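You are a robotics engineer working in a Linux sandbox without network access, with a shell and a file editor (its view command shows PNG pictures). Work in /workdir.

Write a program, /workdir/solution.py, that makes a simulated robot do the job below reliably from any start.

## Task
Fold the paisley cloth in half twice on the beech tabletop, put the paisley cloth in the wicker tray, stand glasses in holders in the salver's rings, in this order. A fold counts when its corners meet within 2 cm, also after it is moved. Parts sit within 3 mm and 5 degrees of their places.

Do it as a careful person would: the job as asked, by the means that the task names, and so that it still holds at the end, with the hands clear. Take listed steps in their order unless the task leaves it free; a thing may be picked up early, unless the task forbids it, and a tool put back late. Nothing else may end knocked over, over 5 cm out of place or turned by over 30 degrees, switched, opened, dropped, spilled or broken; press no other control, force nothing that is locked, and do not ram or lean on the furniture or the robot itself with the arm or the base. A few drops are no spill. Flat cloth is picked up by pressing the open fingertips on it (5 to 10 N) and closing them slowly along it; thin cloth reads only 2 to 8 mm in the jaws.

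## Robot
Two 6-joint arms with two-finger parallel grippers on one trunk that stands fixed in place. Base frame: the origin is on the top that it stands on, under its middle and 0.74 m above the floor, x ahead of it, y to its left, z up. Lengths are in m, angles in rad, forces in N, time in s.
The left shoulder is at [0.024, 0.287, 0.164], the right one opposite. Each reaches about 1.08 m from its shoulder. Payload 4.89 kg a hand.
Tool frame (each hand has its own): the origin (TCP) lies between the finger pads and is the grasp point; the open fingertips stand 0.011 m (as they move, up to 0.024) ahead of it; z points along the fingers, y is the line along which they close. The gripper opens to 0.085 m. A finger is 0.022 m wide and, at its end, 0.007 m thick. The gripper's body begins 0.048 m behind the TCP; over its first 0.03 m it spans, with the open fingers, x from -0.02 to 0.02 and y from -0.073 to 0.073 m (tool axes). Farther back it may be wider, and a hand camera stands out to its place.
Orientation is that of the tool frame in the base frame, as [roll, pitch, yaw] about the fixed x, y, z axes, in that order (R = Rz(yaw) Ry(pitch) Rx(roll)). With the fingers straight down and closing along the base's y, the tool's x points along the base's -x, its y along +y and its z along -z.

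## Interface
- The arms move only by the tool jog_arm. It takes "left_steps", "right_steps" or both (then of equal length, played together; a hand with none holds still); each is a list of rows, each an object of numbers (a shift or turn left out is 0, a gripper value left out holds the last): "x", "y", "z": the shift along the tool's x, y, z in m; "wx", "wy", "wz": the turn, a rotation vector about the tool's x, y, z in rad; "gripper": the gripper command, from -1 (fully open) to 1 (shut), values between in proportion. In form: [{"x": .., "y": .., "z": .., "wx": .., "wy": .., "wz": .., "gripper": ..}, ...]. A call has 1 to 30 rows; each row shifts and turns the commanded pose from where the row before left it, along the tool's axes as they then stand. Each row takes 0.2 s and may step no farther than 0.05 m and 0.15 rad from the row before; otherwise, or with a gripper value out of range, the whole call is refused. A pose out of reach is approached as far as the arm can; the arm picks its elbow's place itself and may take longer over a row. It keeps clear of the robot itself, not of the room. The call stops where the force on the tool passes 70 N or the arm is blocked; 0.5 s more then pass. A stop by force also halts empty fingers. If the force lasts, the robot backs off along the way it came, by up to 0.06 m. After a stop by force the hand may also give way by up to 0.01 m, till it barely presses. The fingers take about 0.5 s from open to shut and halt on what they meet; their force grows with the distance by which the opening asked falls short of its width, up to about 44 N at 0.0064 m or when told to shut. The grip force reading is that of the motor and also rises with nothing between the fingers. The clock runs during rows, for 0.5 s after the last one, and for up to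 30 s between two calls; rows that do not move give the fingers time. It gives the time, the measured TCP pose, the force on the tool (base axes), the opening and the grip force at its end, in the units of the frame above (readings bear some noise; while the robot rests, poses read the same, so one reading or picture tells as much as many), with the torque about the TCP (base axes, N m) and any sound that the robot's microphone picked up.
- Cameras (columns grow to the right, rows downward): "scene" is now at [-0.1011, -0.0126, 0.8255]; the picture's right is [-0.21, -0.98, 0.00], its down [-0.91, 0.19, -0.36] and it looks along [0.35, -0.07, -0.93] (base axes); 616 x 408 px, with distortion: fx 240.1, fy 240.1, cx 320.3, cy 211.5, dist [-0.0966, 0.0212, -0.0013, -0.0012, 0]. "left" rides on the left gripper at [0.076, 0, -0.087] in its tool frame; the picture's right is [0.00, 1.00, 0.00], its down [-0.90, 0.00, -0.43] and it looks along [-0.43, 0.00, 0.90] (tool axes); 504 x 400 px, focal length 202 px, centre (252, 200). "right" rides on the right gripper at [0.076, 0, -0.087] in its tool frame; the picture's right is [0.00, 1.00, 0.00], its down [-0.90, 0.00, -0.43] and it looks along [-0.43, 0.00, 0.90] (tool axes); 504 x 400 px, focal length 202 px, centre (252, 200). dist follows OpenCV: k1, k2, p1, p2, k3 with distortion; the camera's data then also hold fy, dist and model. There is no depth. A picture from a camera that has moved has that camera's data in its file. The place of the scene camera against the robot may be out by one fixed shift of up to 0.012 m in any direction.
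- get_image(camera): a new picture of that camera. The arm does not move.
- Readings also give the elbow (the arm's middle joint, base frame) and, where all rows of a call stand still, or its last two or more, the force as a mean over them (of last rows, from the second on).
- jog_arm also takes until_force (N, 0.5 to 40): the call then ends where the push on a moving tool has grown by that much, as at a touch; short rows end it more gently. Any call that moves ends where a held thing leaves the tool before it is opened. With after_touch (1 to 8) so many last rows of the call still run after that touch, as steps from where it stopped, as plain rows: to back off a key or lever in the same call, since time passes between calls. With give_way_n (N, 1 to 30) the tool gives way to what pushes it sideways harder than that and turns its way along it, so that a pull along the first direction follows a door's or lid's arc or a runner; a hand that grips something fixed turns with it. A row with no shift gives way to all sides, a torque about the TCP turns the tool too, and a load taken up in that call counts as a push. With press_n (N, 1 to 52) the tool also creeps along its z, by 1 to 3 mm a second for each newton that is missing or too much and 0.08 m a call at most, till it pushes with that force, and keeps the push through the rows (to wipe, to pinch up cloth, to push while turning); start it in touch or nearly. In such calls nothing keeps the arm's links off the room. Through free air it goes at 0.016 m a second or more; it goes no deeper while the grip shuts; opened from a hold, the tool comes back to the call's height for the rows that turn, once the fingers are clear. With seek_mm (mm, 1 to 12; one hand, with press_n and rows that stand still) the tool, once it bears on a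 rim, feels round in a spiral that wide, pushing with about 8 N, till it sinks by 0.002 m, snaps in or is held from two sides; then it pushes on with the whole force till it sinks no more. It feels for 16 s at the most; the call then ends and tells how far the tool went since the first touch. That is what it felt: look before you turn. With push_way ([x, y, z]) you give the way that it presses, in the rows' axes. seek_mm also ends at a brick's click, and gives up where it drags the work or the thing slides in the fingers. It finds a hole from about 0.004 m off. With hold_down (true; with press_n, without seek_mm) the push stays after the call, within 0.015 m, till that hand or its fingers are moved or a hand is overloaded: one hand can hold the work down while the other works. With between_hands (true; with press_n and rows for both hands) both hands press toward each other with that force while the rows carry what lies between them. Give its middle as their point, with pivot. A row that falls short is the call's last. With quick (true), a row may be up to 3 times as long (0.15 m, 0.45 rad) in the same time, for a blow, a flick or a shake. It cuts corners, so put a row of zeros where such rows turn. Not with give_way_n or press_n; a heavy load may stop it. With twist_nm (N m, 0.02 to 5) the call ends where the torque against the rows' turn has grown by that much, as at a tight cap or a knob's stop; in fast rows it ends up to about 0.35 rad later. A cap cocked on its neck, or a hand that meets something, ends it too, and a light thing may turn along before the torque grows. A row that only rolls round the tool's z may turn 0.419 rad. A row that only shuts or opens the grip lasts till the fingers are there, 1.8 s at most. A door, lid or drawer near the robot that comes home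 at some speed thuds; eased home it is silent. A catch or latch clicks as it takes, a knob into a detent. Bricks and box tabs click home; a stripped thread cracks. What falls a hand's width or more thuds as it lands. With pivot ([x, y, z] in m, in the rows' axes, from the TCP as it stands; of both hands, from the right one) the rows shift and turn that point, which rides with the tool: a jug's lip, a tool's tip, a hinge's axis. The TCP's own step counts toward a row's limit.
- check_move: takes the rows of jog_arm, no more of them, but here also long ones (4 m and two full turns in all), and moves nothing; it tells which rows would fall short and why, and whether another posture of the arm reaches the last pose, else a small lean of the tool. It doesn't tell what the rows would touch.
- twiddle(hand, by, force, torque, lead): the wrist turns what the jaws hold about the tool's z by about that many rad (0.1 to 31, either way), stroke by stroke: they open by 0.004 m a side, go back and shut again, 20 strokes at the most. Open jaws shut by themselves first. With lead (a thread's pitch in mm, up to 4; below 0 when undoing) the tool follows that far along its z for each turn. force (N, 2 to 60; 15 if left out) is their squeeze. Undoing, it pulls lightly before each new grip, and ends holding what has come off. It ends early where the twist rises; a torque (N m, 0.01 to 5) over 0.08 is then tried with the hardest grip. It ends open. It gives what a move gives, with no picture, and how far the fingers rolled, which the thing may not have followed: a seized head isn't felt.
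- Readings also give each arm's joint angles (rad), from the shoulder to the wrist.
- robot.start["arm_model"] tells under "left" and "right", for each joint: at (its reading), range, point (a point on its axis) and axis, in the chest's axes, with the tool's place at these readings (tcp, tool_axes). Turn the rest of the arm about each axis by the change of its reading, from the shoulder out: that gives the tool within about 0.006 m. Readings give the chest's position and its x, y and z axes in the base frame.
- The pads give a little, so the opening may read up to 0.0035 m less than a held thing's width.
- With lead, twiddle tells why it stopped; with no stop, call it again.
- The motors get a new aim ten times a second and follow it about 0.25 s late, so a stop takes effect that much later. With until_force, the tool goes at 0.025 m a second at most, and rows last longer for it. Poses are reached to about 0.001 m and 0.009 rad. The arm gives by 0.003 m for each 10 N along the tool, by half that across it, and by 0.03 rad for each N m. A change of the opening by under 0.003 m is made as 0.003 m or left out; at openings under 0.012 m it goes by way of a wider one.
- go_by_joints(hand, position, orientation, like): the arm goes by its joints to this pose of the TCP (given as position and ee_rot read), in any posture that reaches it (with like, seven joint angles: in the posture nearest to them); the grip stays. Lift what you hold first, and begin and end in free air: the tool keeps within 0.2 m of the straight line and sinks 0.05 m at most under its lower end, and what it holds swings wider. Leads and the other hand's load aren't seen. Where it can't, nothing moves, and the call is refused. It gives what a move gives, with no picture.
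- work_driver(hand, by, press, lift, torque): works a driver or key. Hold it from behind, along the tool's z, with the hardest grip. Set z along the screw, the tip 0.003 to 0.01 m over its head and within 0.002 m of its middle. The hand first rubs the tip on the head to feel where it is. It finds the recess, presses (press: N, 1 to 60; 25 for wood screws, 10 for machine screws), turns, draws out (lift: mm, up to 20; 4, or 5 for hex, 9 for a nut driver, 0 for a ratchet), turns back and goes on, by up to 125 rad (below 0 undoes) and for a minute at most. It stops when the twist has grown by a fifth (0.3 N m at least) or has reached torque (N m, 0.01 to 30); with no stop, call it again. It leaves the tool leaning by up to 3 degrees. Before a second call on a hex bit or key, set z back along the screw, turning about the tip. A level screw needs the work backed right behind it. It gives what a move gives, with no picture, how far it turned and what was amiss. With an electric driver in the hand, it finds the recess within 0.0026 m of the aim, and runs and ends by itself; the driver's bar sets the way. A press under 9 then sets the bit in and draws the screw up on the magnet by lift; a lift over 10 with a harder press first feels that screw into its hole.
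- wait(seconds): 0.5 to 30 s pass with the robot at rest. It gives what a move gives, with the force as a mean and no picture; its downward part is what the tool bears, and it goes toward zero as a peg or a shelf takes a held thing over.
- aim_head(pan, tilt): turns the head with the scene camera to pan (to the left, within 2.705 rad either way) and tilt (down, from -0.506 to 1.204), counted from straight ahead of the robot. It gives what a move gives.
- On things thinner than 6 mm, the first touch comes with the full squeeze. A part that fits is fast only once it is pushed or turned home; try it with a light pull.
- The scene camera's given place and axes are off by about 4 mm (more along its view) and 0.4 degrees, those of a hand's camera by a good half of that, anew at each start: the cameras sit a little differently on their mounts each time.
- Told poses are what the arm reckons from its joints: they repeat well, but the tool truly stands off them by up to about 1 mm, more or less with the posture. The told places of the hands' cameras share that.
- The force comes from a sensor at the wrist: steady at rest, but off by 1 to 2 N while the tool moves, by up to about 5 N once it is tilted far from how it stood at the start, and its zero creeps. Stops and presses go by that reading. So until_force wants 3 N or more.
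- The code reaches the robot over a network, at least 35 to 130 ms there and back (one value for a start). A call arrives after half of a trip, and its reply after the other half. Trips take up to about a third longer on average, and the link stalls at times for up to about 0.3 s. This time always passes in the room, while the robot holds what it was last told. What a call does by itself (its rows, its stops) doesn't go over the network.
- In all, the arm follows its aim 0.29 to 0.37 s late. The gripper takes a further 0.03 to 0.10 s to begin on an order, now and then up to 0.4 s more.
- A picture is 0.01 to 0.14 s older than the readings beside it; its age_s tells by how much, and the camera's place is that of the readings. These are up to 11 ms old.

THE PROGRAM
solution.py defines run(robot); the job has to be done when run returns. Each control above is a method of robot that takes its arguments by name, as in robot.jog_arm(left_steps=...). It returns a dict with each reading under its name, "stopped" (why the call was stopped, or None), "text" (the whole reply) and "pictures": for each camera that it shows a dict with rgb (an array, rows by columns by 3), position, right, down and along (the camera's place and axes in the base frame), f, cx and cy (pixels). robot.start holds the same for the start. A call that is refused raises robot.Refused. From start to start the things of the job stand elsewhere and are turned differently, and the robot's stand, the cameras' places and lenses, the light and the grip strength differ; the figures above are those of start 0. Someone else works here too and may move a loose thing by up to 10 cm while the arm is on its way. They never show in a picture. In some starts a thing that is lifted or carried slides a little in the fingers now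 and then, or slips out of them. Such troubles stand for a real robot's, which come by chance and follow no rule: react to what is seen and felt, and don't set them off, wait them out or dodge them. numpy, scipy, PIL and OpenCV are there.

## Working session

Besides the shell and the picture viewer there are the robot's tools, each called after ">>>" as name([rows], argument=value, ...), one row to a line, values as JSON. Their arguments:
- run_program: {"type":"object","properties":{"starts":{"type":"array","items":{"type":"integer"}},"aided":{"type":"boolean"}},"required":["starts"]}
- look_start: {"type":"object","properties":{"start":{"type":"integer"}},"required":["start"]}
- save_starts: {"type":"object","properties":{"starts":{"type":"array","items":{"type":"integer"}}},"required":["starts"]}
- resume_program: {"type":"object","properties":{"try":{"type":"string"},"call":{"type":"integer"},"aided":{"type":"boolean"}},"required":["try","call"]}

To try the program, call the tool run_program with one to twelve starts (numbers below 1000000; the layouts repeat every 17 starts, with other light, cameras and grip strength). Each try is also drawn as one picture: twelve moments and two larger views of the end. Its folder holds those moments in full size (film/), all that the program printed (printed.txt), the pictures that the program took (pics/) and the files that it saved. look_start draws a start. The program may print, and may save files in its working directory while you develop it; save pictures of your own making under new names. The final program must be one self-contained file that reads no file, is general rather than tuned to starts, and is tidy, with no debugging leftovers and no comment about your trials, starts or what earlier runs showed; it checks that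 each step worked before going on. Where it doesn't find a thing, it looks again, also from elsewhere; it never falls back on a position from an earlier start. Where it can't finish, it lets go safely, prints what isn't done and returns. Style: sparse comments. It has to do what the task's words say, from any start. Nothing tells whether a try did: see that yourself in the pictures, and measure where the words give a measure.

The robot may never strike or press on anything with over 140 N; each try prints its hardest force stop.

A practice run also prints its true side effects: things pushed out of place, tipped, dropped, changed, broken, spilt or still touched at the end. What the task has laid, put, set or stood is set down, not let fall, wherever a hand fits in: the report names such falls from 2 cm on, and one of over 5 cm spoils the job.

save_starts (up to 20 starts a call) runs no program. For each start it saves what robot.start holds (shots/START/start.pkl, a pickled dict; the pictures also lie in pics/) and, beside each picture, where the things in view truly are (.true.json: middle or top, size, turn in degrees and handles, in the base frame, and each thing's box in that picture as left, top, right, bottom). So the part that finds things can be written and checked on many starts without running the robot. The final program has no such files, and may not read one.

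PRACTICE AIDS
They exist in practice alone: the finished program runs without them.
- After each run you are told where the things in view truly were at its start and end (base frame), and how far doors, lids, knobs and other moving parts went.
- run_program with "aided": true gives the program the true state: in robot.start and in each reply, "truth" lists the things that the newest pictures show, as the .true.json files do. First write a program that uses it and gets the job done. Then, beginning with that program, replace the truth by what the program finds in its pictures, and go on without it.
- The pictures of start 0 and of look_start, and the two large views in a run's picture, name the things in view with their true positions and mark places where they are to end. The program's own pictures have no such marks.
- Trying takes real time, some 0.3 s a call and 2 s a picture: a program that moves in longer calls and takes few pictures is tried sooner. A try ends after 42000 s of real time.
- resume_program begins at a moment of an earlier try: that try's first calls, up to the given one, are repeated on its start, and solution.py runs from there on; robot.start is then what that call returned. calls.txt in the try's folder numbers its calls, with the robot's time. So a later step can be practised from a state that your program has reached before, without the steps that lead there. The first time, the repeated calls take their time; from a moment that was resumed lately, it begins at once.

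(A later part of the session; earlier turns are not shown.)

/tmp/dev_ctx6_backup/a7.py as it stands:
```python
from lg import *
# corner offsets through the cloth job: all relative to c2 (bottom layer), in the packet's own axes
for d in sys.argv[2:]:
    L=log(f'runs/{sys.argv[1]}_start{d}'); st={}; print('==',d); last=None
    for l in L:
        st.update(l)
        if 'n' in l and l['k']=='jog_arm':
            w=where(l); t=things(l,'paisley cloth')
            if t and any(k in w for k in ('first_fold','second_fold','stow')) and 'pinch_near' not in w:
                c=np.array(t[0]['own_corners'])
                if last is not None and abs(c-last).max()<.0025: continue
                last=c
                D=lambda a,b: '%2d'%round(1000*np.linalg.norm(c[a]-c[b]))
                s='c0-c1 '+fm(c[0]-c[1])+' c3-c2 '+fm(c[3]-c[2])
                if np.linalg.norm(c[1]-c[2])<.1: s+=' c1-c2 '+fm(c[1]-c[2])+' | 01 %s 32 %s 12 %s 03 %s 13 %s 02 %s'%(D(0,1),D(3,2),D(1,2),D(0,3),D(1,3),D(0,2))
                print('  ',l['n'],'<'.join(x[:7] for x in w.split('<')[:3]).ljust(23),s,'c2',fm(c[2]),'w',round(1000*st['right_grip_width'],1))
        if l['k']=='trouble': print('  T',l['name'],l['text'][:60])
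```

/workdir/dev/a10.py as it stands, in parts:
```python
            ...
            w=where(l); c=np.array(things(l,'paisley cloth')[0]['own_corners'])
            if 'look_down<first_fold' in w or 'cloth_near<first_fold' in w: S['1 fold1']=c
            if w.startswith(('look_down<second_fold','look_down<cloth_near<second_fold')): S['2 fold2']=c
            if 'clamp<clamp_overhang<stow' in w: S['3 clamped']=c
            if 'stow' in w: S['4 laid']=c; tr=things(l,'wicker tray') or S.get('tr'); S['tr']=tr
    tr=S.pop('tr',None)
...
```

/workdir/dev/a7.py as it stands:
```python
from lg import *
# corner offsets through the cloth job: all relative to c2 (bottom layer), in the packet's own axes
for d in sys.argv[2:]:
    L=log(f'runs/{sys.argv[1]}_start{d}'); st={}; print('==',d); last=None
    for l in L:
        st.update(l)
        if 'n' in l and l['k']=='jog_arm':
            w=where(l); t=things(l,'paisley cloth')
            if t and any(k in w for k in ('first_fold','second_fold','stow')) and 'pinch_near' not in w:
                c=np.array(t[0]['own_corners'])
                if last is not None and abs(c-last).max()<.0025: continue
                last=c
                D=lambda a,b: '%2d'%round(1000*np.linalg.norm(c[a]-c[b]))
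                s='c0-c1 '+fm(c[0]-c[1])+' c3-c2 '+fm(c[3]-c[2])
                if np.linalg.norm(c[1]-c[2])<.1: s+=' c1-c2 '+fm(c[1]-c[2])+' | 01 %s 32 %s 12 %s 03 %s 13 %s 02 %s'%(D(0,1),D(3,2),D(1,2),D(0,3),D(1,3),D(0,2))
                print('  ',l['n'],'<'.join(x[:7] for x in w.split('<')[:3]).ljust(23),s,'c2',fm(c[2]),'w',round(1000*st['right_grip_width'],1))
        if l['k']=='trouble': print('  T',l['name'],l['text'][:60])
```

>>> run_program(starts=[102,103,104,105,106,107,108,109,115,116,111,117], aided=true)

```text
start 102: the program ran to its end; ended at 374 s after 246 calls; force stops 0; side effects: none; picture: runs/022_start102/film.png
truly, at the start (base frame, m): paisley cloth middle [0.388, 0.091, 0.001], its own corners [[0.428, -0.165, 0.001], [0.637, 0.052, 0.001], [0.351, 0.336, 0.001], [0.142, 0.119, 0.001]], 100% lying open; beech tabletop top [0.177, 0.106, 0.0], turned -45.0 degrees; bread tray top [0.656, 0.267, 0.005], turned 47.0 degrees; tea salver middle [0.263, -0.265, 0.006], turned 44.0 degrees; silver glass holder middle [0.097, -0.203, 0.029], turned 45.0 degrees; ruby glass middle [0.032, -0.138, 0.047], turned 45.0 degrees; silver glass holder middle [0.15, -0.15, 0.029], turned 45.0 degrees; ruby glass middle [0.085, -0.085, 0.047], turned 45.0 degrees; silver glass holder middle [0.246, -0.069, 0.027], turned -135.0 degrees; ruby glass middle [0.138, -0.032, 0.047], turned 45.0 degrees; wicker tray middle [0.656, 0.267, 0.018], turned 47.0 degrees
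truly, at the end (base frame, m): paisley cloth middle [0.558, 0.196, 0.016], its own corners [[0.644, 0.161, 0.006], [0.5, 0.237, 0.04], [0.478, 0.016, 0.001], [0.474, 0.101, 0.011]], 46% lying open; beech tabletop top [0.177, 0.106, 0.0], turned -45.0 degrees; bread tray top [0.657, 0.264, 0.005], turned 47.0 degrees; tea salver middle [0.263, -0.265, 0.006], turned 44.0 degrees; silver glass holder middle [0.097, -0.203, 0.029], turned 45.0 degrees; ruby glass middle [0.032, -0.138, 0.047], turned 45.0 degrees; silver glass holder middle [0.15, -0.15, 0.029], turned 45.0 degrees; ruby glass middle [0.085, -0.085, 0.047], turned 45.0 degrees; silver glass holder middle [0.246, -0.069, 0.027], turned -135.0 degrees; ruby glass middle [0.138, -0.032, 0.047], turned 45.0 degrees; wicker tray middle [0.657, 0.264, 0.018], turned 47.0 degrees
0 stayed False calls 246 checks 99 t 373.4

start 103: the program ran to its end; ended at 339 s after 219 calls; force stops 0; side effects: none; picture: runs/022_start103/film.png
truly, at the start (base frame, m): paisley cloth middle [0.345, 0.059, 0.001], its own corners [[0.366, -0.199, 0.001], [0.59, 0.003, 0.001], [0.324, 0.305, 0.001], [0.1, 0.103, 0.001]], 100% lying open; beech tabletop top [0.141, 0.071, 0.0], turned -45.0 degrees; bread tray top [0.581, 0.25, 0.005], turned 45.0 degrees; tea salver middle [0.235, -0.285, 0.006], turned 44.0 degrees; silver glass holder middle [0.061, -0.232, 0.029], turned 42.0 degrees; ruby glass middle [-0.001, -0.164, 0.047], turned 42.0 degrees; silver glass holder middle [0.117, -0.181, 0.029], turned 42.0 degrees; ruby glass middle [0.054, -0.113, 0.047], turned 42.0 degrees; silver glass holder middle [0.172, -0.131, 0.029], turned 42.0 degrees; ruby glass middle [0.136, -0.037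, 0.047], turned 133.0 degrees; wicker tray middle [0.581, 0.25, 0.018], turned 45.0 degrees
truly, at the end (base frame, m): paisley cloth middle [0.566, 0.258, 0.015], its own corners [[0.594, 0.129, 0.006], [0.587, 0.139, 0.008], [0.614, 0.152, 0.006], [0.521, 0.196, 0.006]], 25% lying open; beech tabletop top [0.141, 0.071, 0.0], turned -45.0 degrees; bread tray top [0.583, 0.247, 0.005], turned 45.0 degrees; tea salver middle [0.235, -0.285, 0.006], turned 44.0 degrees; silver glass holder middle [0.061, -0.232, 0.029], turned 42.0 degrees; ruby glass middle [-0.001, -0.164, 0.047], turned 42.0 degrees; silver glass holder middle [0.117, -0.181, 0.029], turned 42.0 degrees; ruby glass middle [0.054, -0.113, 0.047], turned 42.0 degrees; silver glass holder middle [0.172, -0.131, 0.029], turned 42.0 degrees; ruby glass middle [0.136, -0.037, 0.047], turned 133.0 degrees; wicker tray middle [0.583, 0.247, 0.018], turned 45.0 degrees
1 stayed True calls 219 checks 77 t 338.4

start 104: the program ran to its end; ended at 337 s after 209 calls; force stops 0; side effects: none; picture: runs/022_start104/film.png
truly, at the start (base frame, m): paisley cloth middle [0.317, 0.037, 0.001], its own corners [[0.354, -0.219, 0.001], [0.565, -0.005, 0.001], [0.282, 0.282, 0.001], [0.07, 0.067, 0.001]], 100% lying open; beech tabletop top [0.141, 0.071, 0.0], turned -45.0 degrees; bread tray top [0.607, 0.226, 0.005], turned 53.0 degrees; tea salver middle [0.211, -0.3, 0.006], turned 44.0 degrees; silver glass holder middle [0.062, -0.239, 0.029], turned 45.0 degrees; ruby glass middle [-0.003, -0.173, 0.047], turned 45.0 degrees; silver glass holder middle [0.115, -0.186, 0.029], turned 45.0 degrees; ruby glass middle [0.05, -0.12, 0.047], turned 45.0 degrees; silver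 glass holder middle [0.168, -0.133, 0.029], turned 45.0 degrees; ruby glass middle [0.103, -0.067, 0.047], turned 45.0 degrees; wicker tray middle [0.607, 0.226, 0.018], turned 53.0 degrees
truly, at the end (base frame, m): paisley cloth middle [0.611, 0.223, 0.012], its own corners [[0.641, 0.103, 0.009], [0.638, 0.108, 0.011], [0.64, 0.11, 0.006], [0.64, 0.113, 0.008]], 26% lying open; beech tabletop top [0.141, 0.071, 0.0], turned -45.0 degrees; bread tray top [0.611, 0.223, 0.005], turned 54.0 degrees; tea salver middle [0.211, -0.3, 0.006], turned 44.0 degrees; silver glass holder middle [0.062, -0.239, 0.029], turned 45.0 degrees; ruby glass middle [-0.003, -0.173, 0.047], turned 45.0 degrees; silver glass holder middle [0.115, -0.186, 0.029], turned 45.0 degrees; ruby glass middle [0.05, -0.12, 0.047], turned 45.0 degrees; silver glass holder middle [0.168, -0.133, 0.029], turned 45.0 degrees; ruby glass middle [0.103, -0.067, 0.047], turned 45.0 degrees; wicker tray middle [0.611, 0.223, 0.018], turned 54.0 degrees
2 stayed True calls 209 checks 72 t 337.3

start 105: the program ran to its end; ended at 338 s after 227 calls; force stops 0; side effects: none; picture: runs/022_start105/film.png
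truly, at the start (base frame, m): paisley cloth middle [0.398, 0.133, 0.001], its own corners [[0.413, -0.125, 0.001], [0.642, 0.071, 0.001], [0.383, 0.38, 0.001], [0.154, 0.183, 0.001]], 100% lying open; beech tabletop top [0.212, 0.141, 0.0], turned -45.0 degrees; bread tray top [0.66, 0.312, 0.005], turned 33.0 degrees; tea salver middle [0.282, -0.232, 0.006], turned 46.0 degrees; silver glass holder middle [0.138, -0.156, 0.029], turned 42.0 degrees; ruby glass middle [0.076, -0.087, 0.047], turned 42.0 degrees; silver glass holder middle [0.194, -0.106, 0.029], turned 42.0 degrees; ruby glass middle [0.132, -0.037, 0.047], turned 42.0 degrees; silver glass holder middle [0.25, -0.056, 0.029], turned 42.0 degrees; ruby glass middle [0.188, 0.013, 0.047], turned 42.0 degrees; wicker tray middle [0.66, 0.312, 0.018], turned 33.0 degrees
truly, at the end (base frame, m): paisley cloth middle [0.663, 0.314, 0.014], its own corners [[0.641, 0.195, 0.006], [0.639, 0.202, 0.014], [0.645, 0.203, 0.006], [0.63, 0.216, 0.006]], 25% lying open; beech tabletop top [0.212, 0.141, 0.0], turned -45.0 degrees; bread tray top [0.663, 0.308, 0.005], turned 33.0 degrees; tea salver middle [0.282, -0.232, 0.006], turned 46.0 degrees; silver glass holder middle [0.138, -0.156, 0.029], turned 42.0 degrees; ruby glass middle [0.076, -0.087, 0.047], turned 42.0 degrees; silver glass holder middle [0.194, -0.106, 0.029], turned 42.0 degrees; ruby glass middle [0.132, -0.037, 0.047], turned 42.0 degrees; silver glass holder middle [0.25, -0.056, 0.029], turned 42.0 degrees; ruby glass middle [0.188, 0.013, 0.047], turned 42.0 degrees; wicker tray middle [0.663, 0.308, 0.018], turned 33.0 degrees
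3 stayed True calls 227 checks 89 t 338.2

start 106: the program ran to its end; ended at 344 s after 229 calls; force stops 0; side effects: none; picture: runs/022_start106/film.png
truly, at the start (base frame, m): paisley cloth middle [0.328, 0.078, 0.001], its own corners [[0.35, -0.18, 0.001], [0.574, 0.022, 0.001], [0.308, 0.324, 0.001], [0.084, 0.122, 0.001]], 100% lying open; beech tabletop top [0.141, 0.071, 0.0], turned -45.0 degrees; bread tray top [0.594, 0.212, 0.005], turned 43.0 degrees; tea salver middle [0.217, -0.307, 0.006], turned 43.0 degrees; silver glass holder middle [0.062, -0.239, 0.029], turned 45.0 degrees; ruby glass middle [-0.004, -0.173, 0.047], turned 45.0 degrees; silver glass holder middle [0.115, -0.186, 0.029], turned 45.0 degrees; ruby glass middle [0.049, -0.12, 0.047], turned 45.0 degrees; silver glass holder middle [0.168, -0.133, 0.029], turned 45.0 degrees; ruby glass middle [0.103, -0.067, 0.047], turned 45.0 degrees; wicker tray middle [0.594, 0.212, 0.018], turned 43.0 degrees
truly, at the end (base frame, m): paisley cloth middle [0.598, 0.199, 0.014], its own corners [[0.609, 0.078, 0.006], [0.613, 0.081, 0.008], [0.604, 0.091, 0.006], [0.611, 0.095, 0.008]], 25% lying open; beech tabletop top [0.141, 0.071, 0.0], turned -45.0 degrees; bread tray top [0.607, 0.195, 0.005], turned 44.0 degrees; tea salver middle [0.217, -0.307, 0.006], turned 43.0 degrees; silver glass holder middle [0.062, -0.239, 0.029], turned 45.0 degrees; ruby glass middle [-0.004, -0.173, 0.047], turned 45.0 degrees; silver glass holder middle [0.115, -0.186, 0.029], turned 45.0 degrees; ruby glass middle [0.049, -0.12, 0.047], turned 45.0 degrees; silver glass holder middle [0.168, -0.133, 0.029], turned 45.0 degrees; ruby glass middle [0.103, -0.067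, 0.047], turned 45.0 degrees; wicker tray middle [0.607, 0.195, 0.018], turned 44.0 degrees
4 stayed True calls 229 checks 89 t 344.1

start 107: the program ran to its end; ended at 352 s after 210 calls; force stops 0; side effects: none; picture: runs/022_start107/film.png
truly, at the start (base frame, m): paisley cloth middle [0.353, 0.098, 0.001], its own corners [[0.414, -0.153, 0.001], [0.604, 0.081, 0.001], [0.295, 0.339, 0.001], [0.105, 0.105, 0.001]], 100% lying open; beech tabletop top [0.177, 0.106, 0.0], turned -45.0 degrees; bread tray top [0.633, 0.243, 0.005], turned 44.0 degrees; tea salver middle [0.255, -0.26, 0.006], turned 42.0 degrees; silver glass holder middle [0.097, -0.203, 0.029], turned 45.0 degrees; ruby glass middle [0.032, -0.138, 0.047], turned 45.0 degrees; silver glass holder middle [0.15, -0.15, 0.029], turned 45.0 degrees; ruby glass middle [0.085, -0.085, 0.047], turned 45.0 degrees; silver glass holder middle [0.203, -0.097, 0.029], turned 45.0 degrees; ruby glass middle [0.138, -0.032, 0.047], turned 45.0 degrees; wicker tray middle [0.633, 0.243, 0.018], turned 44.0 degrees
truly, at the end (base frame, m): paisley cloth middle [0.634, 0.23, 0.012], its own corners [[0.648, 0.109, 0.009], [0.641, 0.115, 0.011], [0.651, 0.113, 0.007], [0.644, 0.119, 0.008]], 26% lying open; beech tabletop top [0.177, 0.106, 0.0], turned -45.0 degrees; bread tray top [0.644, 0.229, 0.005], turned 44.0 degrees; tea salver middle [0.255, -0.26, 0.006], turned 42.0 degrees; silver glass holder middle [0.097, -0.203, 0.029], turned 45.0 degrees; ruby glass middle [0.032, -0.138, 0.047], turned 45.0 degrees; silver glass holder middle [0.15, -0.15, 0.029], turned 45.0 degrees; ruby glass middle [0.085, -0.085, 0.047], turned 45.0 degrees; silver glass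 holder middle [0.203, -0.097, 0.029], turned 45.0 degrees; ruby glass middle [0.138, -0.032, 0.047], turned 45.0 degrees; wicker tray middle [0.644, 0.229, 0.018], turned 44.0 degrees
5 stayed True calls 210 checks 73 t 351.7

start 108: the program ran to its end; ended at 344 s after 212 calls; force stops 0; side effects: none; picture: runs/022_start108/film.png
truly, at the start (base frame, m): paisley cloth middle [0.325, 0.076, 0.001], its own corners [[0.377, -0.178, 0.001], [0.575, 0.05, 0.001], [0.274, 0.318, 0.001], [0.077, 0.09, 0.001]], 100% lying open; beech tabletop top [0.141, 0.071, 0.0], turned -45.0 degrees; bread tray top [0.599, 0.249, 0.005], turned 44.0 degrees; tea salver middle [0.243, -0.269, 0.006], turned 49.0 degrees; silver glass holder middle [0.062, -0.239, 0.029], turned 45.0 degrees; ruby glass middle [-0.003, -0.173, 0.047], turned 45.0 degrees; silver glass holder middle [0.115, -0.186, 0.029], turned 45.0 degrees; ruby glass middle [0.05, -0.12, 0.047], turned 45.0 degrees; silver glass holder middle [0.168, -0.133, 0.029], turned 45.0 degrees; ruby glass middle [0.103, -0.067, 0.047], turned 45.0 degrees; wicker tray middle [0.599, 0.249, 0.018], turned 44.0 degrees
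truly, at the end (base frame, m): paisley cloth middle [0.594, 0.236, 0.009], its own corners [[0.595, 0.11, 0.008], [0.594, 0.117, 0.012], [0.596, 0.122, 0.006], [0.593, 0.119, 0.008]], 27% lying open; beech tabletop top [0.141, 0.071, 0.0], turned -45.0 degrees; bread tray top [0.603, 0.245, 0.005], turned 44.0 degrees; tea salver middle [0.243, -0.269, 0.006], turned 49.0 degrees; silver glass holder middle [0.062, -0.239, 0.029], turned 45.0 degrees; ruby glass middle [-0.003, -0.173, 0.047], turned 45.0 degrees; silver glass holder middle [0.115, -0.186, 0.029], turned 45.0 degrees; ruby glass middle [0.05, -0.12, 0.047], turned 45.0 degrees; silver glass holder middle [0.168, -0.133, 0.029], turned 45.0 degrees; ruby glass middle [0.103, -0.067, 0.047], turned 45.0 degrees; wicker tray middle [0.603, 0.245, 0.018], turned 44.0 degrees
6 stayed True calls 212 checks 75 t 344.3

start 109: the program ran to its end; ended at 365 s after 258 calls; force stops 0; side effects: none; picture: runs/022_start109/film.png
truly, at the start (base frame, m): paisley cloth middle [0.331, 0.088, 0.001], its own corners [[0.379, -0.167, 0.001], [0.581, 0.058, 0.001], [0.285, 0.331, 0.001], [0.083, 0.107, 0.001]], 100% lying open; beech tabletop top [0.141, 0.071, 0.0], turned -45.0 degrees; bread tray top [0.584, 0.254, 0.005], turned 35.0 degrees; tea salver middle [0.205, -0.276, 0.006], turned 45.0 degrees; silver glass holder middle [0.062, -0.239, 0.029], turned 45.0 degrees; ruby glass middle [-0.003, -0.173, 0.047], turned 45.0 degrees; silver glass holder middle [0.115, -0.186, 0.029], turned 45.0 degrees; ruby glass middle [0.05, -0.12, 0.047], turned 45.0 degrees; silver glass holder middle [0.168, -0.133, 0.029], turned 45.0 degrees; ruby glass middle [0.103, -0.067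, 0.047], turned 45.0 degrees; wicker tray middle [0.584, 0.254, 0.018], turned 35.0 degrees
truly, at the end (base frame, m): paisley cloth middle [0.582, 0.263, 0.012], its own corners [[0.569, 0.144, 0.007], [0.572, 0.147, 0.009], [0.577, 0.146, 0.006], [0.562, 0.156, 0.008]], 26% lying open; beech tabletop top [0.141, 0.071, 0.0], turned -45.0 degrees; bread tray top [0.586, 0.25, 0.005], turned 35.0 degrees; tea salver middle [0.205, -0.276, 0.006], turned 45.0 degrees; silver glass holder middle [0.062, -0.239, 0.029], turned 45.0 degrees; ruby glass middle [-0.003, -0.173, 0.047], turned 45.0 degrees; silver glass holder middle [0.115, -0.186, 0.029], turned 45.0 degrees; ruby glass middle [0.05, -0.12, 0.047], turned 45.0 degrees; silver glass holder middle [0.168, -0.133, 0.029], turned 45.0 degrees; ruby glass middle [0.103, -0.067, 0.047], turned 45.0 degrees; wicker tray middle [0.586, 0.25, 0.018], turned 35.0 degrees
7 stayed True calls 258 checks 120 t 365.2

start 115: the program ran to its end; ended at 350 s after 303 calls; force stops 0; side effects: none; picture: runs/022_start115/film.png
truly, at the start (base frame, m): paisley cloth middle [0.398, 0.139, 0.001], its own corners [[0.461, -0.112, 0.001], [0.65, 0.123, 0.001], [0.338, 0.379, 0.001], [0.15, 0.144, 0.001]], 100% lying open; beech tabletop top [0.212, 0.141, 0.0], turned -45.0 degrees; bread tray top [0.668, 0.293, 0.005], turned 46.0 degrees; tea salver middle [0.28, -0.238, 0.006], turned 46.0 degrees; silver glass holder middle [0.144, -0.15, 0.029], turned 44.0 degrees; ruby glass middle [0.08, -0.083, 0.047], turned 44.0 degrees; silver glass holder middle [0.198, -0.097, 0.029], turned 44.0 degrees; ruby glass middle [0.134, -0.031, 0.047], turned 44.0 degrees; silver glass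 holder middle [0.252, -0.045, 0.029], turned 44.0 degrees; ruby glass middle [0.188, 0.021, 0.047], turned 44.0 degrees; wicker tray middle [0.668, 0.293, 0.018], turned 46.0 degrees
truly, at the end (base frame, m): paisley cloth middle [0.673, 0.301, 0.013], its own corners [[0.662, 0.176, 0.009], [0.663, 0.183, 0.011], [0.665, 0.186, 0.006], [0.664, 0.188, 0.008]], 26% lying open; beech tabletop top [0.212, 0.141, 0.0], turned -45.0 degrees; bread tray top [0.671, 0.288, 0.005], turned 46.0 degrees; tea salver middle [0.28, -0.238, 0.006], turned 46.0 degrees; silver glass holder middle [0.144, -0.15, 0.029], turned 44.0 degrees; ruby glass middle [0.08, -0.083, 0.047], turned 44.0 degrees; silver glass holder middle [0.198, -0.097, 0.029], turned 44.0 degrees; ruby glass middle [0.134, -0.031, 0.047], turned 44.0 degrees; silver glass holder middle [0.252, -0.045, 0.029], turned 44.0 degrees; ruby glass middle [0.188, 0.021, 0.047], turned 44.0 degrees; wicker tray middle [0.671, 0.288, 0.018], turned 46.0 degrees
8 stayed True calls 303 checks 167 t 350.2

start 116: the program ran to its end; ended at 308 s after 330 calls; force stops 0; side effects: none; picture: runs/022_start116/film.png
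truly, at the start (base frame, m): paisley cloth middle [0.411, 0.138, 0.001], its own corners [[0.419, -0.121, 0.001], [0.653, 0.069, 0.001], [0.403, 0.385, 0.001], [0.169, 0.195, 0.001]], 100% lying open; beech tabletop top [0.212, 0.141, 0.0], turned -45.0 degrees; bread tray top [0.696, 0.291, 0.005], turned 44.0 degrees; tea salver middle [0.291, -0.205, 0.006], turned 42.0 degrees; silver glass holder middle [0.133, -0.168, 0.029], turned 45.0 degrees; ruby glass middle [0.067, -0.103, 0.047], turned 45.0 degrees; silver glass holder middle [0.186, -0.115, 0.029], turned 45.0 degrees; ruby glass middle [0.12, -0.049, 0.047], turned 45.0 degrees; silver glass holder middle [0.239, -0.062, 0.029], turned 45.0 degrees; ruby glass middle [0.173, 0.004, 0.047], turned 45.0 degrees; wicker tray middle [0.696, 0.291, 0.018], turned 44.0 degrees
truly, at the end (base frame, m): paisley cloth middle [0.707, 0.294, 0.014], its own corners [[0.686, 0.178, 0.006], [0.689, 0.179, 0.008], [0.711, 0.174, 0.006], [0.689, 0.191, 0.007]], 26% lying open; beech tabletop top [0.212, 0.141, 0.0], turned -45.0 degrees; bread tray top [0.701, 0.283, 0.005], turned 43.0 degrees; tea salver middle [0.291, -0.205, 0.006], turned 42.0 degrees; silver glass holder middle [0.133, -0.168, 0.029], turned 45.0 degrees; ruby glass middle [0.067, -0.103, 0.047], turned 45.0 degrees; silver glass holder middle [0.186, -0.115, 0.029], turned 45.0 degrees; ruby glass middle [0.12, -0.049, 0.047], turned 45.0 degrees; silver glass holder middle [0.239, -0.062, 0.029], turned 45.0 degrees; ruby glass middle [0.173, 0.004, 0.047], turned 45.0 degrees; wicker tray middle [0.701, 0.283, 0.018], turned 43.0 degrees
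9 stayed True calls 330 checks 205 t 307.9

start 111: the program ran to its end; ended at 366 s after 235 calls; force stops 0; side effects: none; picture: runs/022_start111/film.png
truly, at the start (base frame, m): paisley cloth middle [0.314, 0.062, 0.001], its own corners [[0.333, -0.196, 0.006], [0.559, 0.003, 0.001], [0.297, 0.309, 0.001], [0.07, 0.109, 0.001]], 100% lying open; beech tabletop top [0.141, 0.071, 0.0], turned -45.0 degrees; bread tray top [0.599, 0.223, 0.005], turned 40.0 degrees; tea salver middle [0.239, -0.259, 0.006], turned 44.0 degrees; silver glass holder middle [0.061, -0.236, 0.029], turned 44.0 degrees; ruby glass middle [-0.004, -0.17, 0.047], turned 44.0 degrees; silver glass holder middle [0.114, -0.184, 0.029], turned 44.0 degrees; ruby glass middle [0.05, -0.118, 0.047], turned 44.0 degrees; silver glass holder middle [0.168, -0.132, 0.029], turned 44.0 degrees; ruby glass middle [0.104, -0.065, 0.047], turned 44.0 degrees; wicker tray middle [0.599, 0.223, 0.018], turned 40.0 degrees
truly, at the end (base frame, m): paisley cloth middle [0.605, 0.205, 0.015], its own corners [[0.619, 0.091, 0.028], [0.62, 0.099, 0.044], [0.636, 0.097, 0.021], [0.622, 0.11, 0.014]], 25% lying open; beech tabletop top [0.141, 0.071, 0.0], turned -45.0 degrees; bread tray top [0.609, 0.207, 0.005], turned 40.0 degrees; tea salver middle [0.239, -0.259, 0.006], turned 44.0 degrees; silver glass holder middle [0.061, -0.236, 0.029], turned 44.0 degrees; ruby glass middle [-0.004, -0.17, 0.047], turned 44.0 degrees; silver glass holder middle [0.114, -0.184, 0.029], turned 44.0 degrees; ruby glass middle [0.05, -0.118, 0.047], turned 44.0 degrees; silver glass holder middle [0.168, -0.132, 0.029], turned 44.0 degrees; ruby glass middle [0.104, -0.065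, 0.047], turned 44.0 degrees; wicker tray middle [0.609, 0.207, 0.018], turned 40.0 degrees
10 stayed True calls 235 checks 82 t 366.2

start 117: the program ran to its end; ended at 358 s after 358 calls; force stops 0; side effects: none; picture: runs/022_start117/film.png
truly, at the start (base frame, m): paisley cloth middle [0.405, 0.097, 0.001], its own corners [[0.428, -0.161, 0.001], [0.651, 0.042, 0.001], [0.384, 0.343, 0.001], [0.161, 0.141, 0.001]], 100% lying open; beech tabletop top [0.212, 0.141, 0.0], turned -45.0 degrees; bread tray top [0.676, 0.307, 0.005], turned 46.0 degrees; tea salver middle [0.288, -0.235, 0.006], turned 42.0 degrees; silver glass holder middle [0.133, -0.168, 0.029], turned 45.0 degrees; ruby glass middle [0.067, -0.103, 0.047], turned 45.0 degrees; silver glass holder middle [0.186, -0.115, 0.029], turned 45.0 degrees; ruby glass middle [0.12, -0.049, 0.047], turned 45.0 degrees; silver glass holder middle [0.239, -0.062, 0.029], turned 45.0 degrees; ruby glass middle [0.173, 0.004, 0.047], turned 45.0 degrees; wicker tray middle [0.676, 0.307, 0.018], turned 46.0 degrees
truly, at the end (base frame, m): paisley cloth middle [0.697, 0.3, 0.014], its own corners [[0.687, 0.187, 0.007], [0.69, 0.186, 0.009], [0.71, 0.183, 0.006], [0.685, 0.196, 0.006]], 26% lying open; beech tabletop top [0.212, 0.141, 0.0], turned -45.0 degrees; bread tray top [0.691, 0.287, 0.005], turned 45.0 degrees; tea salver middle [0.288, -0.235, 0.006], turned 42.0 degrees; silver glass holder middle [0.133, -0.168, 0.029], turned 45.0 degrees; ruby glass middle [0.067, -0.103, 0.047], turned 45.0 degrees; silver glass holder middle [0.186, -0.115, 0.029], turned 45.0 degrees; ruby glass middle [0.12, -0.049, 0.047], turned 45.0 degrees; silver glass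 holder middle [0.239, -0.062, 0.029], turned 45.0 degrees; ruby glass middle [0.173, 0.004, 0.047], turned 45.0 degrees; wicker tray middle [0.691, 0.287, 0.018], turned 45.0 degrees
11 stayed True calls 358 checks 215 t 358.1
```

```bash
cd /workdir/dev && sed -i "s/'stow')) and/'stow','clamp_packet','lay_in')) and/" a7.py && python a7.py 022 102 103 | cut -c1-170 | awk 'NR<=26 || /==/ {print; if(/== 103/) c=1; next} c&&c++<24' ; sed -i "s/if 'look_down<first_fold' in w or 'cloth_near<first_fold' in w/if 'see_cloth<first_fold' in w or 'look_down<first_fold' in w/; s/look_down<cloth_near<second_fold/look_down<see_cloth<second_fold/; s/if 'clamp<clamp_overhang<stow' in w/if 'clamp<clamp_overhang<stow' in w or 'clamp<clamp_overhang<clamp_packet' in w/; s/if 'stow' in w: S/if 'stow' in w or 'lay_in_tray' in w: S/" a10.py; python a10.py 022
```

```text
== 102
   74 carry<first_f           c0-c1 -123,0,90 c3-c2 -126,-8,93 c2 470,-11,1 w 2.5
   77 carry<first_f           c0-c1 -34,4,12 c3-c2 -46,-5,13 c2 472,-10,1 w 2.5
   78 lift<first_f            c0-c1 -33,4,7 c3-c2 -44,-4,8 c2 470,-11,1 w 2.5
   79 bear<first_f            c0-c1 -31,4,4 c3-c2 -43,-5,6 c2 470,-10,1 w 2.5
   84 unroll<first_f          c0-c1 5,4,9 c3-c2 -10,-4,15 c2 471,-11,1 w 48.0
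   85 lift<unroll<first_f     c0-c1 6,4,9 c3-c2 -8,-4,11 c2 470,-11,1 w 48.0
   96 drag<second_            c0-c1 8,4,6 c3-c2 -8,-4,12 c2 420,-69,1 w 70.4
   105 clamp<clamp_o<second_   c0-c1 8,5,8 c3-c2 -7,-4,11 c2 419,-70,1 w 2.8
   106 carry<second_           c0-c1 6,13,-5 c3-c2 -8,-4,11 c2 419,-70,1 w 2.5
   108 carry<second_           c0-c1 3,8,-8 c3-c2 -8,-4,11 c1-c2 -57,8,34 | 01 12 32 14 12 67 03 53 13 55 02 62 c2 421,-68,1 w 2.5
   109 second_                 c0-c1 4,6,-4 c3-c2 -8,-4,11 c1-c2 -63,23,4 | 01  8 32 14 12 67 03 61 13 62 02 65 c2 421,-68,1 w 15.5
   116 drag<clamp_p            c0-c1 -3,-6,-4 c3-c2 7,4,12 c1-c2 62,-22,2 | 01  7 32 15 12 65 03 62 13 61 02 65 c2 252,-431,1 w 50.5
   125 drag<clamp_o<clamp_p    c0-c1 -5,-5,-3 c3-c2 8,3,12 c1-c2 57,-34,3 | 01  8 32 15 12 66 03 61 13 61 02 65 c2 260,-412,1 w 60.8
   134 drag<clamp_o<clamp_p    c0-c1 -6,-6,-4 c3-c2 8,1,11 c1-c2 52,-40,3 | 01  9 32 14 12 66 03 61 13 61 02 65 c2 266,-407,1 w 60.8
   145 lay_in_                 c0-c1 11,-11,28 c3-c2 8,1,12 c2 266,-407,1 w 1.5
   148 lay_in_                 c0-c1 93,-5,209 c3-c2 52,60,11 c2 340,-337,1 w 1.5
   160 lay_in_                 c0-c1 86,-153,1 c3-c2 52,60,10 c2 340,-337,1 w 1.5
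   162 lay_in_                 c0-c1 76,1,230 c3-c2 52,60,11 c2 340,-337,1 w 1.2
   177 lay_in_                 c0-c1 95,-4,216 c3-c2 57,63,11 c2 348,-328,1 w 1.2
   178 lay_in_                 c0-c1 59,-163,-15 c3-c2 58,64,10 c2 349,-327,1 w 1.2
   180 lay_in_                 c0-c1 95,-10,215 c3-c2 58,62,11 c2 349,-327,1 w 1.2
   193 lay_in_                 c0-c1 62,-16,215 c3-c2 57,63,10 c2 349,-327,1 w 1.2
   194 lay_in_                 c0-c1 59,-164,-14 c3-c2 57,63,10 c2 349,-327,1 w 1.2
   196 lay_in_                 c0-c1 64,-14,214 c3-c2 57,63,10 c2 349,-327,1 w 1.2
   204 lay_in_                 c0-c1 70,-165,-22 c3-c2 57,63,10 c2 349,-327,1 w 1.2
== 103
   79 carry<first_f           c0-c1 -119,7,91 c3-c2 -122,-1,92 c2 424,-10,1 w 2.4
   82 carry<first_f           c0-c1 -37,1,12 c3-c2 -41,-4,12 c2 421,-8,1 w 2.4
   83 lift<first_f            c0-c1 -36,1,7 c3-c2 -37,-6,8 c2 416,-8,1 w 2.4
   85 bear<first_f            c0-c1 -35,1,3 c3-c2 -35,-6,6 c2 415,-8,1 w 2.4
   90 unroll<first_f          c0-c1 2,-2,7 c3-c2 -1,-8,13 c2 416,-9,1 w 48.0
   103 drag<second_            c0-c1 4,-1,2 c3-c2 0,-7,13 c2 340,-70,1 w 70.8
   113 clamp<clamp_o<second_   c0-c1 4,0,7 c3-c2 0,-7,12 c2 340,-70,1 w 2.8
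   114 carry<second_           c0-c1 4,7,2 c3-c2 0,-7,13 c2 340,-70,1 w 2.8
   116 carry<second_           c0-c1 4,7,-4 c3-c2 4,-6,3 c1-c2 3,-3,34 | 01  9 32  8 12 34 03 29 13 31 02 31 c2 339,-69,1 w 2.8
   117 second_                 c0-c1 5,4,-2 c3-c2 4,-6,2 c1-c2 1,13,2 | 01  6 32  8 12 14 03 24 13 20 02 18 c2 339,-69,1 w 15.6
   124 drag<clamp_p            c0-c1 -4,-2,-6 c3-c2 -4,6,1 c1-c2 -1,-12,1 | 01  7 32  7 12 12 03 21 13 19 02 16 c2 187,-445,1 w 50.4
   133 drag<clamp_o<clamp_p    c0-c1 -5,-2,-7 c3-c2 -3,6,1 c1-c2 -2,-12,1 | 01  9 32  6 12 12 03 21 13 18 02 17 c2 189,-446,1 w 60.8
   140 clamp<clamp_o<clamp_p   c0-c1 -4,-3,-9 c3-c2 -2,6,1 c1-c2 -2,-12,6 | 01 10 32  7 12 14 03 22 13 19 02 16 c2 189,-448,1 w 3.6
   144 lay_in_                 c0-c1 -6,-7,-5 c3-c2 -9,-4,-27 c1-c2 -3,-1,12 | 01 10 32 29 12 12 03 34 13 40 02 14 c2 189,-373,239 w 2.8
   146 lay_in_                 c0-c1 -6,-6,-5 c3-c2 -12,-1,-35 c1-c2 -3,-4,12 | 01  9 32 37 12 13 03 43 13 48 02 15 c2 513,-150,241 w 2.8
   157 lay_in_                 c0-c1 -5,-6,-4 c3-c2 -12,-4,-36 c1-c2 -3,-4,12 | 01  9 32 38 12 13 03 45 13 49 02 15 c2 548,-149,241 w 2.8
   158 lay_in_                 c0-c1 -5,-6,-1 c3-c2 -6,49,2 c1-c2 -8,4,24 | 01  8 32 49 12 26 03 56 13 50 02 27 c2 515,-311,6 w 2.8
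   160 lay_in_                 c0-c1 1,-16,-4 c3-c2 -16,52,-61 c1-c2 -11,7,24 | 01 16 32 82 12 27 03 101 13 96 02 24 c2 556,-160,225 w 2.8
   168 lay_in_                 c0-c1 2,-18,-5 c3-c2 -16,52,-62 c1-c2 -11,8,25 | 01 18 32 83 12 29 03 103 13 98 02 24 c2 520,-161,228 w 2.8
   169 lay_in_                 c0-c1 -4,-8,2 c3-c2 -23,86,1 c1-c2 -17,14,20 | 01 10 32 89 12 30 03 83 13 75 02 31 c2 523,-323,8 w 2.8
   171 lay_in_                 c0-c1 1,-16,-2 c3-c2 -21,39,-83 c1-c2 -10,6,20 | 01 16 32 94 12 23 03 113 13 109 02 22 c2 520,-159,228 w 2.4
   177 lay_in_                 c0-c1 2,-16,-2 c3-c2 -21,47,-80 c1-c2 -12,8,22 | 01 17 32 95 12 26 03 115 13 110 02 24 c2 521,-163,228 w 2.4
   178 lay_in_                 c0-c1 -3,-10,-1 c3-c2 -28,89,0 c1-c2 -9,6,17 | 01 10 32 93 12 20 03 95 13 87 02 20 c2 522,-317,9 w 2.4
1 fold1 12
    c0-c1 mean [ 1.8  3.1 11.4] sd [2.6 1.8 3.8] 6,4 3,-1 4,4 -4,6 1,4 -1,3 4,4 0,3 3,4 4,4 1,1 0,1
    c3-c2 mean [-6.  -4.8 12.2] sd [3.7 2.8 2. ] -8,-4 0,-7 -8,-3 1,-11 -11,0 -6,-6 -1,-4 -8,-7 -10,-1 -7,-6 -8,-4 -6,-5
2 fold2 12
    c0-c1 mean [ 3.8  2.3 -3.3] sd [1.  1.7 1.7] 4,6 5,4 4,1 3,3 4,1 2,4 5,-1 3,3 5,1 4,2 2,2 4,2
    c3-c2 mean [-2.7 -4.3  2.7] sd [4.7 1.9 2.5] -8,-4 4,-6 -6,-3 6,-8 -9,-2 -4,-5 3,-4 0,-7 -7,-1 -4,-4 -4,-4 -3,-4
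    c1-c2 mean [-7.2 12.8  4.1] sd [16.9  3.2  2.5] -63,23 1,13 -4,12 0,11 -1,12 -4,11 -1,12 -2,12 -4,11 -3,14 -2,12 -4,11
    worst pair [67, 24, 17, 23, 19, 19, 17, 22, 16, 20, 18, 18]
3 clamped 12
    c0-c1 mean [-3.7 -3.1 -7.8] sd [1.4 1.3 3.4] -6,-5 -4,-3 -4,-2 -4,-3 -5,-1 -2,-4 -5,-2 -1,-4 -4,-4 -4,-1 -2,-4 -3,-4
    c3-c2 mean [3.  4.8 3.6] sd [4.3 2.  2.9] 8,1 -2,6 6,4 -5,9 9,4 4,6 -3,4 0,7 7,3 4,4 4,4 4,5
    c1-c2 mean [  5.4 -11.3  12.1] sd [14.2  8.8  4.6] 52,-40 -2,-12 3,-8 -1,-9 -1,-8 3,-8 1,-8 0,-8 3,-6 2,-12 1,-9 4,-8
    worst pair [66, 22, 18, 23, 20, 18, 23, 20, 18, 19, 18, 18]
4 laid 12
    c0-c1 mean [  0.8 -16.8  -6.5] sd [12.9 42.5  9.2] 43,-157 -2,-12 -2,-5 -2,-7 -5,1 1,-9 -4,-6 -4,-1 -6,-5 -6,-4 -3,1 -1,3
    c3-c2 mean [ 0.3 23.2  1.2] sd [20.3 27.8  3.6] 59,61 -35,97 2,2 -5,19 8,-2 -1,9 -4,0 -7,17 -2,19 1,2 -4,27 -8,27
    c1-c2 mean [ 7.1 15.8  8.5] sd [51.7 36.9 10.7] 177,135 -28,10 -3,0 -6,2 0,-13 -6,8 -5,-2 -4,4 -11,12 -4,-1 -13,19 -12,16
    worst pair [225, 103, 10, 24, 17, 11, 12, 18, 32, 12, 28, 28]
['022_start102', '022_start103', '022_start104', '022_start105', '022_start106', '022_start107', '022_start108', '022_start109', '022_start111', '022_start115', '022_start116', '022_start117']
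```

```bash
cd /workdir; ls; ls dev; wc -l dev/p*.py; cat dev/p0_head.py; cat dev/p5_run.py
```

```text
__pycache__
dev
pics
runs
shots
solution.py
start0
a.png
a1.py
a10.py
a11.py
a2.py
a3.py
a4.py
a5.py
a6.py
a7.py
a8.py
a9.py
build.sh
cam.py
crop.py
e.py
ed.py
full.py
g0.py
g1.py
g2.py
lg.py
lib0.py
m.png
m0.png
m1.png
mont.py
only_glass.py
p0_head.py
p1_see.py
p2_rig.py
p3_cloth.py
p4_glass.py
p5_run.py
r0.py
r1.py
sh012.pkl
summ.py
t1.py
t10.py
t11.py
t12.py
t13.py
t14.py
t15.py
t16.py
t17.py
t18.py
t19.py
t2.py
t20.py
t21.py
t22.py
t23.py
t24.py
t25.py
t26.py
t27.py
t28.py
t29.py
t3.py
t30.py
t31.py
t32.py
t33.py
t4.py
t40.py
t41.py
t42.py
t43.py
t44.py
t45.py
t46.py
t5.py
t6.py
t7.py
t8.py
t9.py
tl.py
wrap.py
x1.py
x2.py
x3.py
x4.py
x5.py
  123 dev/p0_head.py
  478 dev/p1_see.py
  213 dev/p2_rig.py
  373 dev/p3_cloth.py
  407 dev/p4_glass.py
   30 dev/p5_run.py
 1624 total
"""Fold the cloth twice, lay it in the tray, then stand the glasses in holders in the salver's rings."""
import re
from contextlib import suppress
from dataclasses import dataclass, replace
from functools import cached_property

import cv2
import numpy as np
from scipy.spatial.transform import Rotation

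X, Y, Z = np.eye(3)
SIDE = {'left': 1, 'right': -1}

CLOTH = (0.30, 0.40)
BORDER = 0.038
CREAM = np.array([1.06, 1, 0.89])
TRAY = (0.222, 0.272, 0.035)
RINGS, RING_PITCH = 3, 0.075
RING_FLOOR, RING_WALL = 0.004, 0.007
HOLDER_FLOOR = 0.008
RIM = 0.0226
HEIGHT = {'holder': 0.042, 'glass': 0.078}
PROFILE = {'holder': [0.0222] * 6, 'glass': [0.0227, 0.0211, 0.0197, 0.0189, 0.0188, 0.0188]}
HANDLE = np.array([(26, -3), (30, -2), (34, -1), (38, -2), (42, -3), (45, -7), (46, -12), (45, -17), (42, -22),
                   (38, -26), (33, -28)]) / 1000

MOST_ROWS = 30
WIDE_OPEN = 0.085
CAMERA = np.array([0.076, 0, -0.087])
WRIST_OFFSET, BASE_RADIUS, POST_RADIUS = 0.134, 0.076, 0.05
TRAVEL_HEIGHT = 0.15
WORK_MIDDLE = np.array([0.4, 0, 0])
PARK_BEARING = {'left': np.radians(130), 'right': np.radians(-143)}

CLOTH_HELD = 0.0013
PRESS, DRAG_PRESS, PIN_PRESS = 7, 5, 4
PINCH_OPEN, PINCH_DEPTH, PINCH_SIDE = 0.046, 0.015, 0.02
PLEAT = 0.037
FOLD_SHIFT, FOLD_LEAD = 0.006, np.array([-0.002, 0.005])
PINCH_TILT, CLAMP_TILT = np.radians([-5, 70])
OVERHANG = 0.022
STOW_INSET = 0.045
LAY_DOWN = [(0, 0.085, 0.245, 50), (0, 0.085, 0.19, 50), (0, 0.04, 0.14, 45), (0, -0.02, 0.075, 36), (0, -0.07, 0.02, 28)]
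WITHDRAW = [(0, -0.09, 0.026, 28), (-0.01, -0.105, 0.07, 28), (-0.07, -0.105, 0.16, 28)]
FOLD_GOOD, FOLD_BAD = 0.011, 0.028
GRASP_OPEN = 0.064
CUP_SEEN, CUP_SURE = 0.5, 0.72
LEAN_GAIN = {'holder': 1.19, 'glass': 1.3}
ASKEW = {'holder': 0.0045, 'glass': 0.008}


class Trouble(Exception):
    """A step did not work."""


# ---------------------------------------------------------------- geometry

def unit(v):
    v = np.asarray(v, float)
    return v / np.maximum(np.linalg.norm(v, axis=-1, keepdims=True), 1e-12)


def flat(p):
    return np.asarray(p, float) * [1, 1, 0]


def apart(p, q):
    return np.linalg.norm(flat(np.subtract(p, q)), axis=-1)


def heading(v):
    return np.arctan2(v[1], v[0])


def wrap(angle):
    return (angle + np.pi) % (2 * np.pi) - np.pi


def toward(angle):
    return np.stack([np.cos(angle), np.sin(angle), np.zeros_like(angle)], -1)


def turn(axis, angle):
    return Rotation.from_rotvec(unit(axis) * angle).as_matrix()


def swing(a, b):
    """The shortest rotation that takes direction a to direction b."""
    return Rotation.align_vectors([b], [a])[0].as_matrix()


def down(yaw, lean=0.0):
    """Fingers down with the camera toward yaw; the wrist leans that way by lean."""
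    x = toward(yaw)
    return np.column_stack([x, np.cross(x, Z), -Z]) @ turn(Y, -lean)


def grid(*ranges):
    return np.stack(np.meshgrid(*ranges, indexing='ij'), -1).reshape(-1, len(ranges))


def span(middle, reach, step):
    return middle + np.arange(-reach, reach + step / 2, step)


def ground(middle, reach, step, z=0.0):
    """A square of points at one height, laid out as a plan with x along its rows."""
    x, y = np.meshgrid(span(middle[0], reach, step), span(middle[1], reach, step))
    return np.dstack([x, y, np.full_like(x, z)])


def extreme(points, direction):
    along = points @ unit(direction)
    return points[along > along.max() - 0.0015].mean(0)


def chain(points):
    return np.stack([points[..., :-1, :], points[..., 1:, :]], -2)


def circle(radius, count):
    return radius * toward(np.linspace(0, 2 * np.pi, count + 1))



# ---------------------------------------------------------------- the job

def do_job(rig, steps):
    rig.park('left', 'right')
    cloth = locate(rig, 'left', THE_CLOTH)
    rig.calibrate('left', cloth[:3])
    tray = locate(rig, 'left', THE_TRAY, avoid=[cloth])
    salver = locate(rig, 'left', THE_SALVER, avoid=[cloth, tray])
    bench = survey(rig, salver, salver[:3] + 0.12 * unit(flat(-salver[:3])))
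    bench = clear_cloth(rig, bench, cloth)
    rig.park('left')
    fold_and_stow(rig, cloth, tray)
    steps.pop(0)
    bench = survey(rig, bench.salver, work_middle(bench))
    persist(rig, bench, lambda bench, failures: next_move(rig, bench, failures))
    steps.pop(0)
    rig.park('left')


def run(robot):
    rig = Rig(robot)
    steps = ['folding the cloth and laying it in the tray', 'standing the glasses in the rings']
    try:
        do_job(rig, steps)
    except Trouble as trouble:
        print(f'Stopped: {trouble}. Not done: {"; ".join(steps) or "nothing"}.')
        for hand in SIDE:
            rig.let_go(hand)
```

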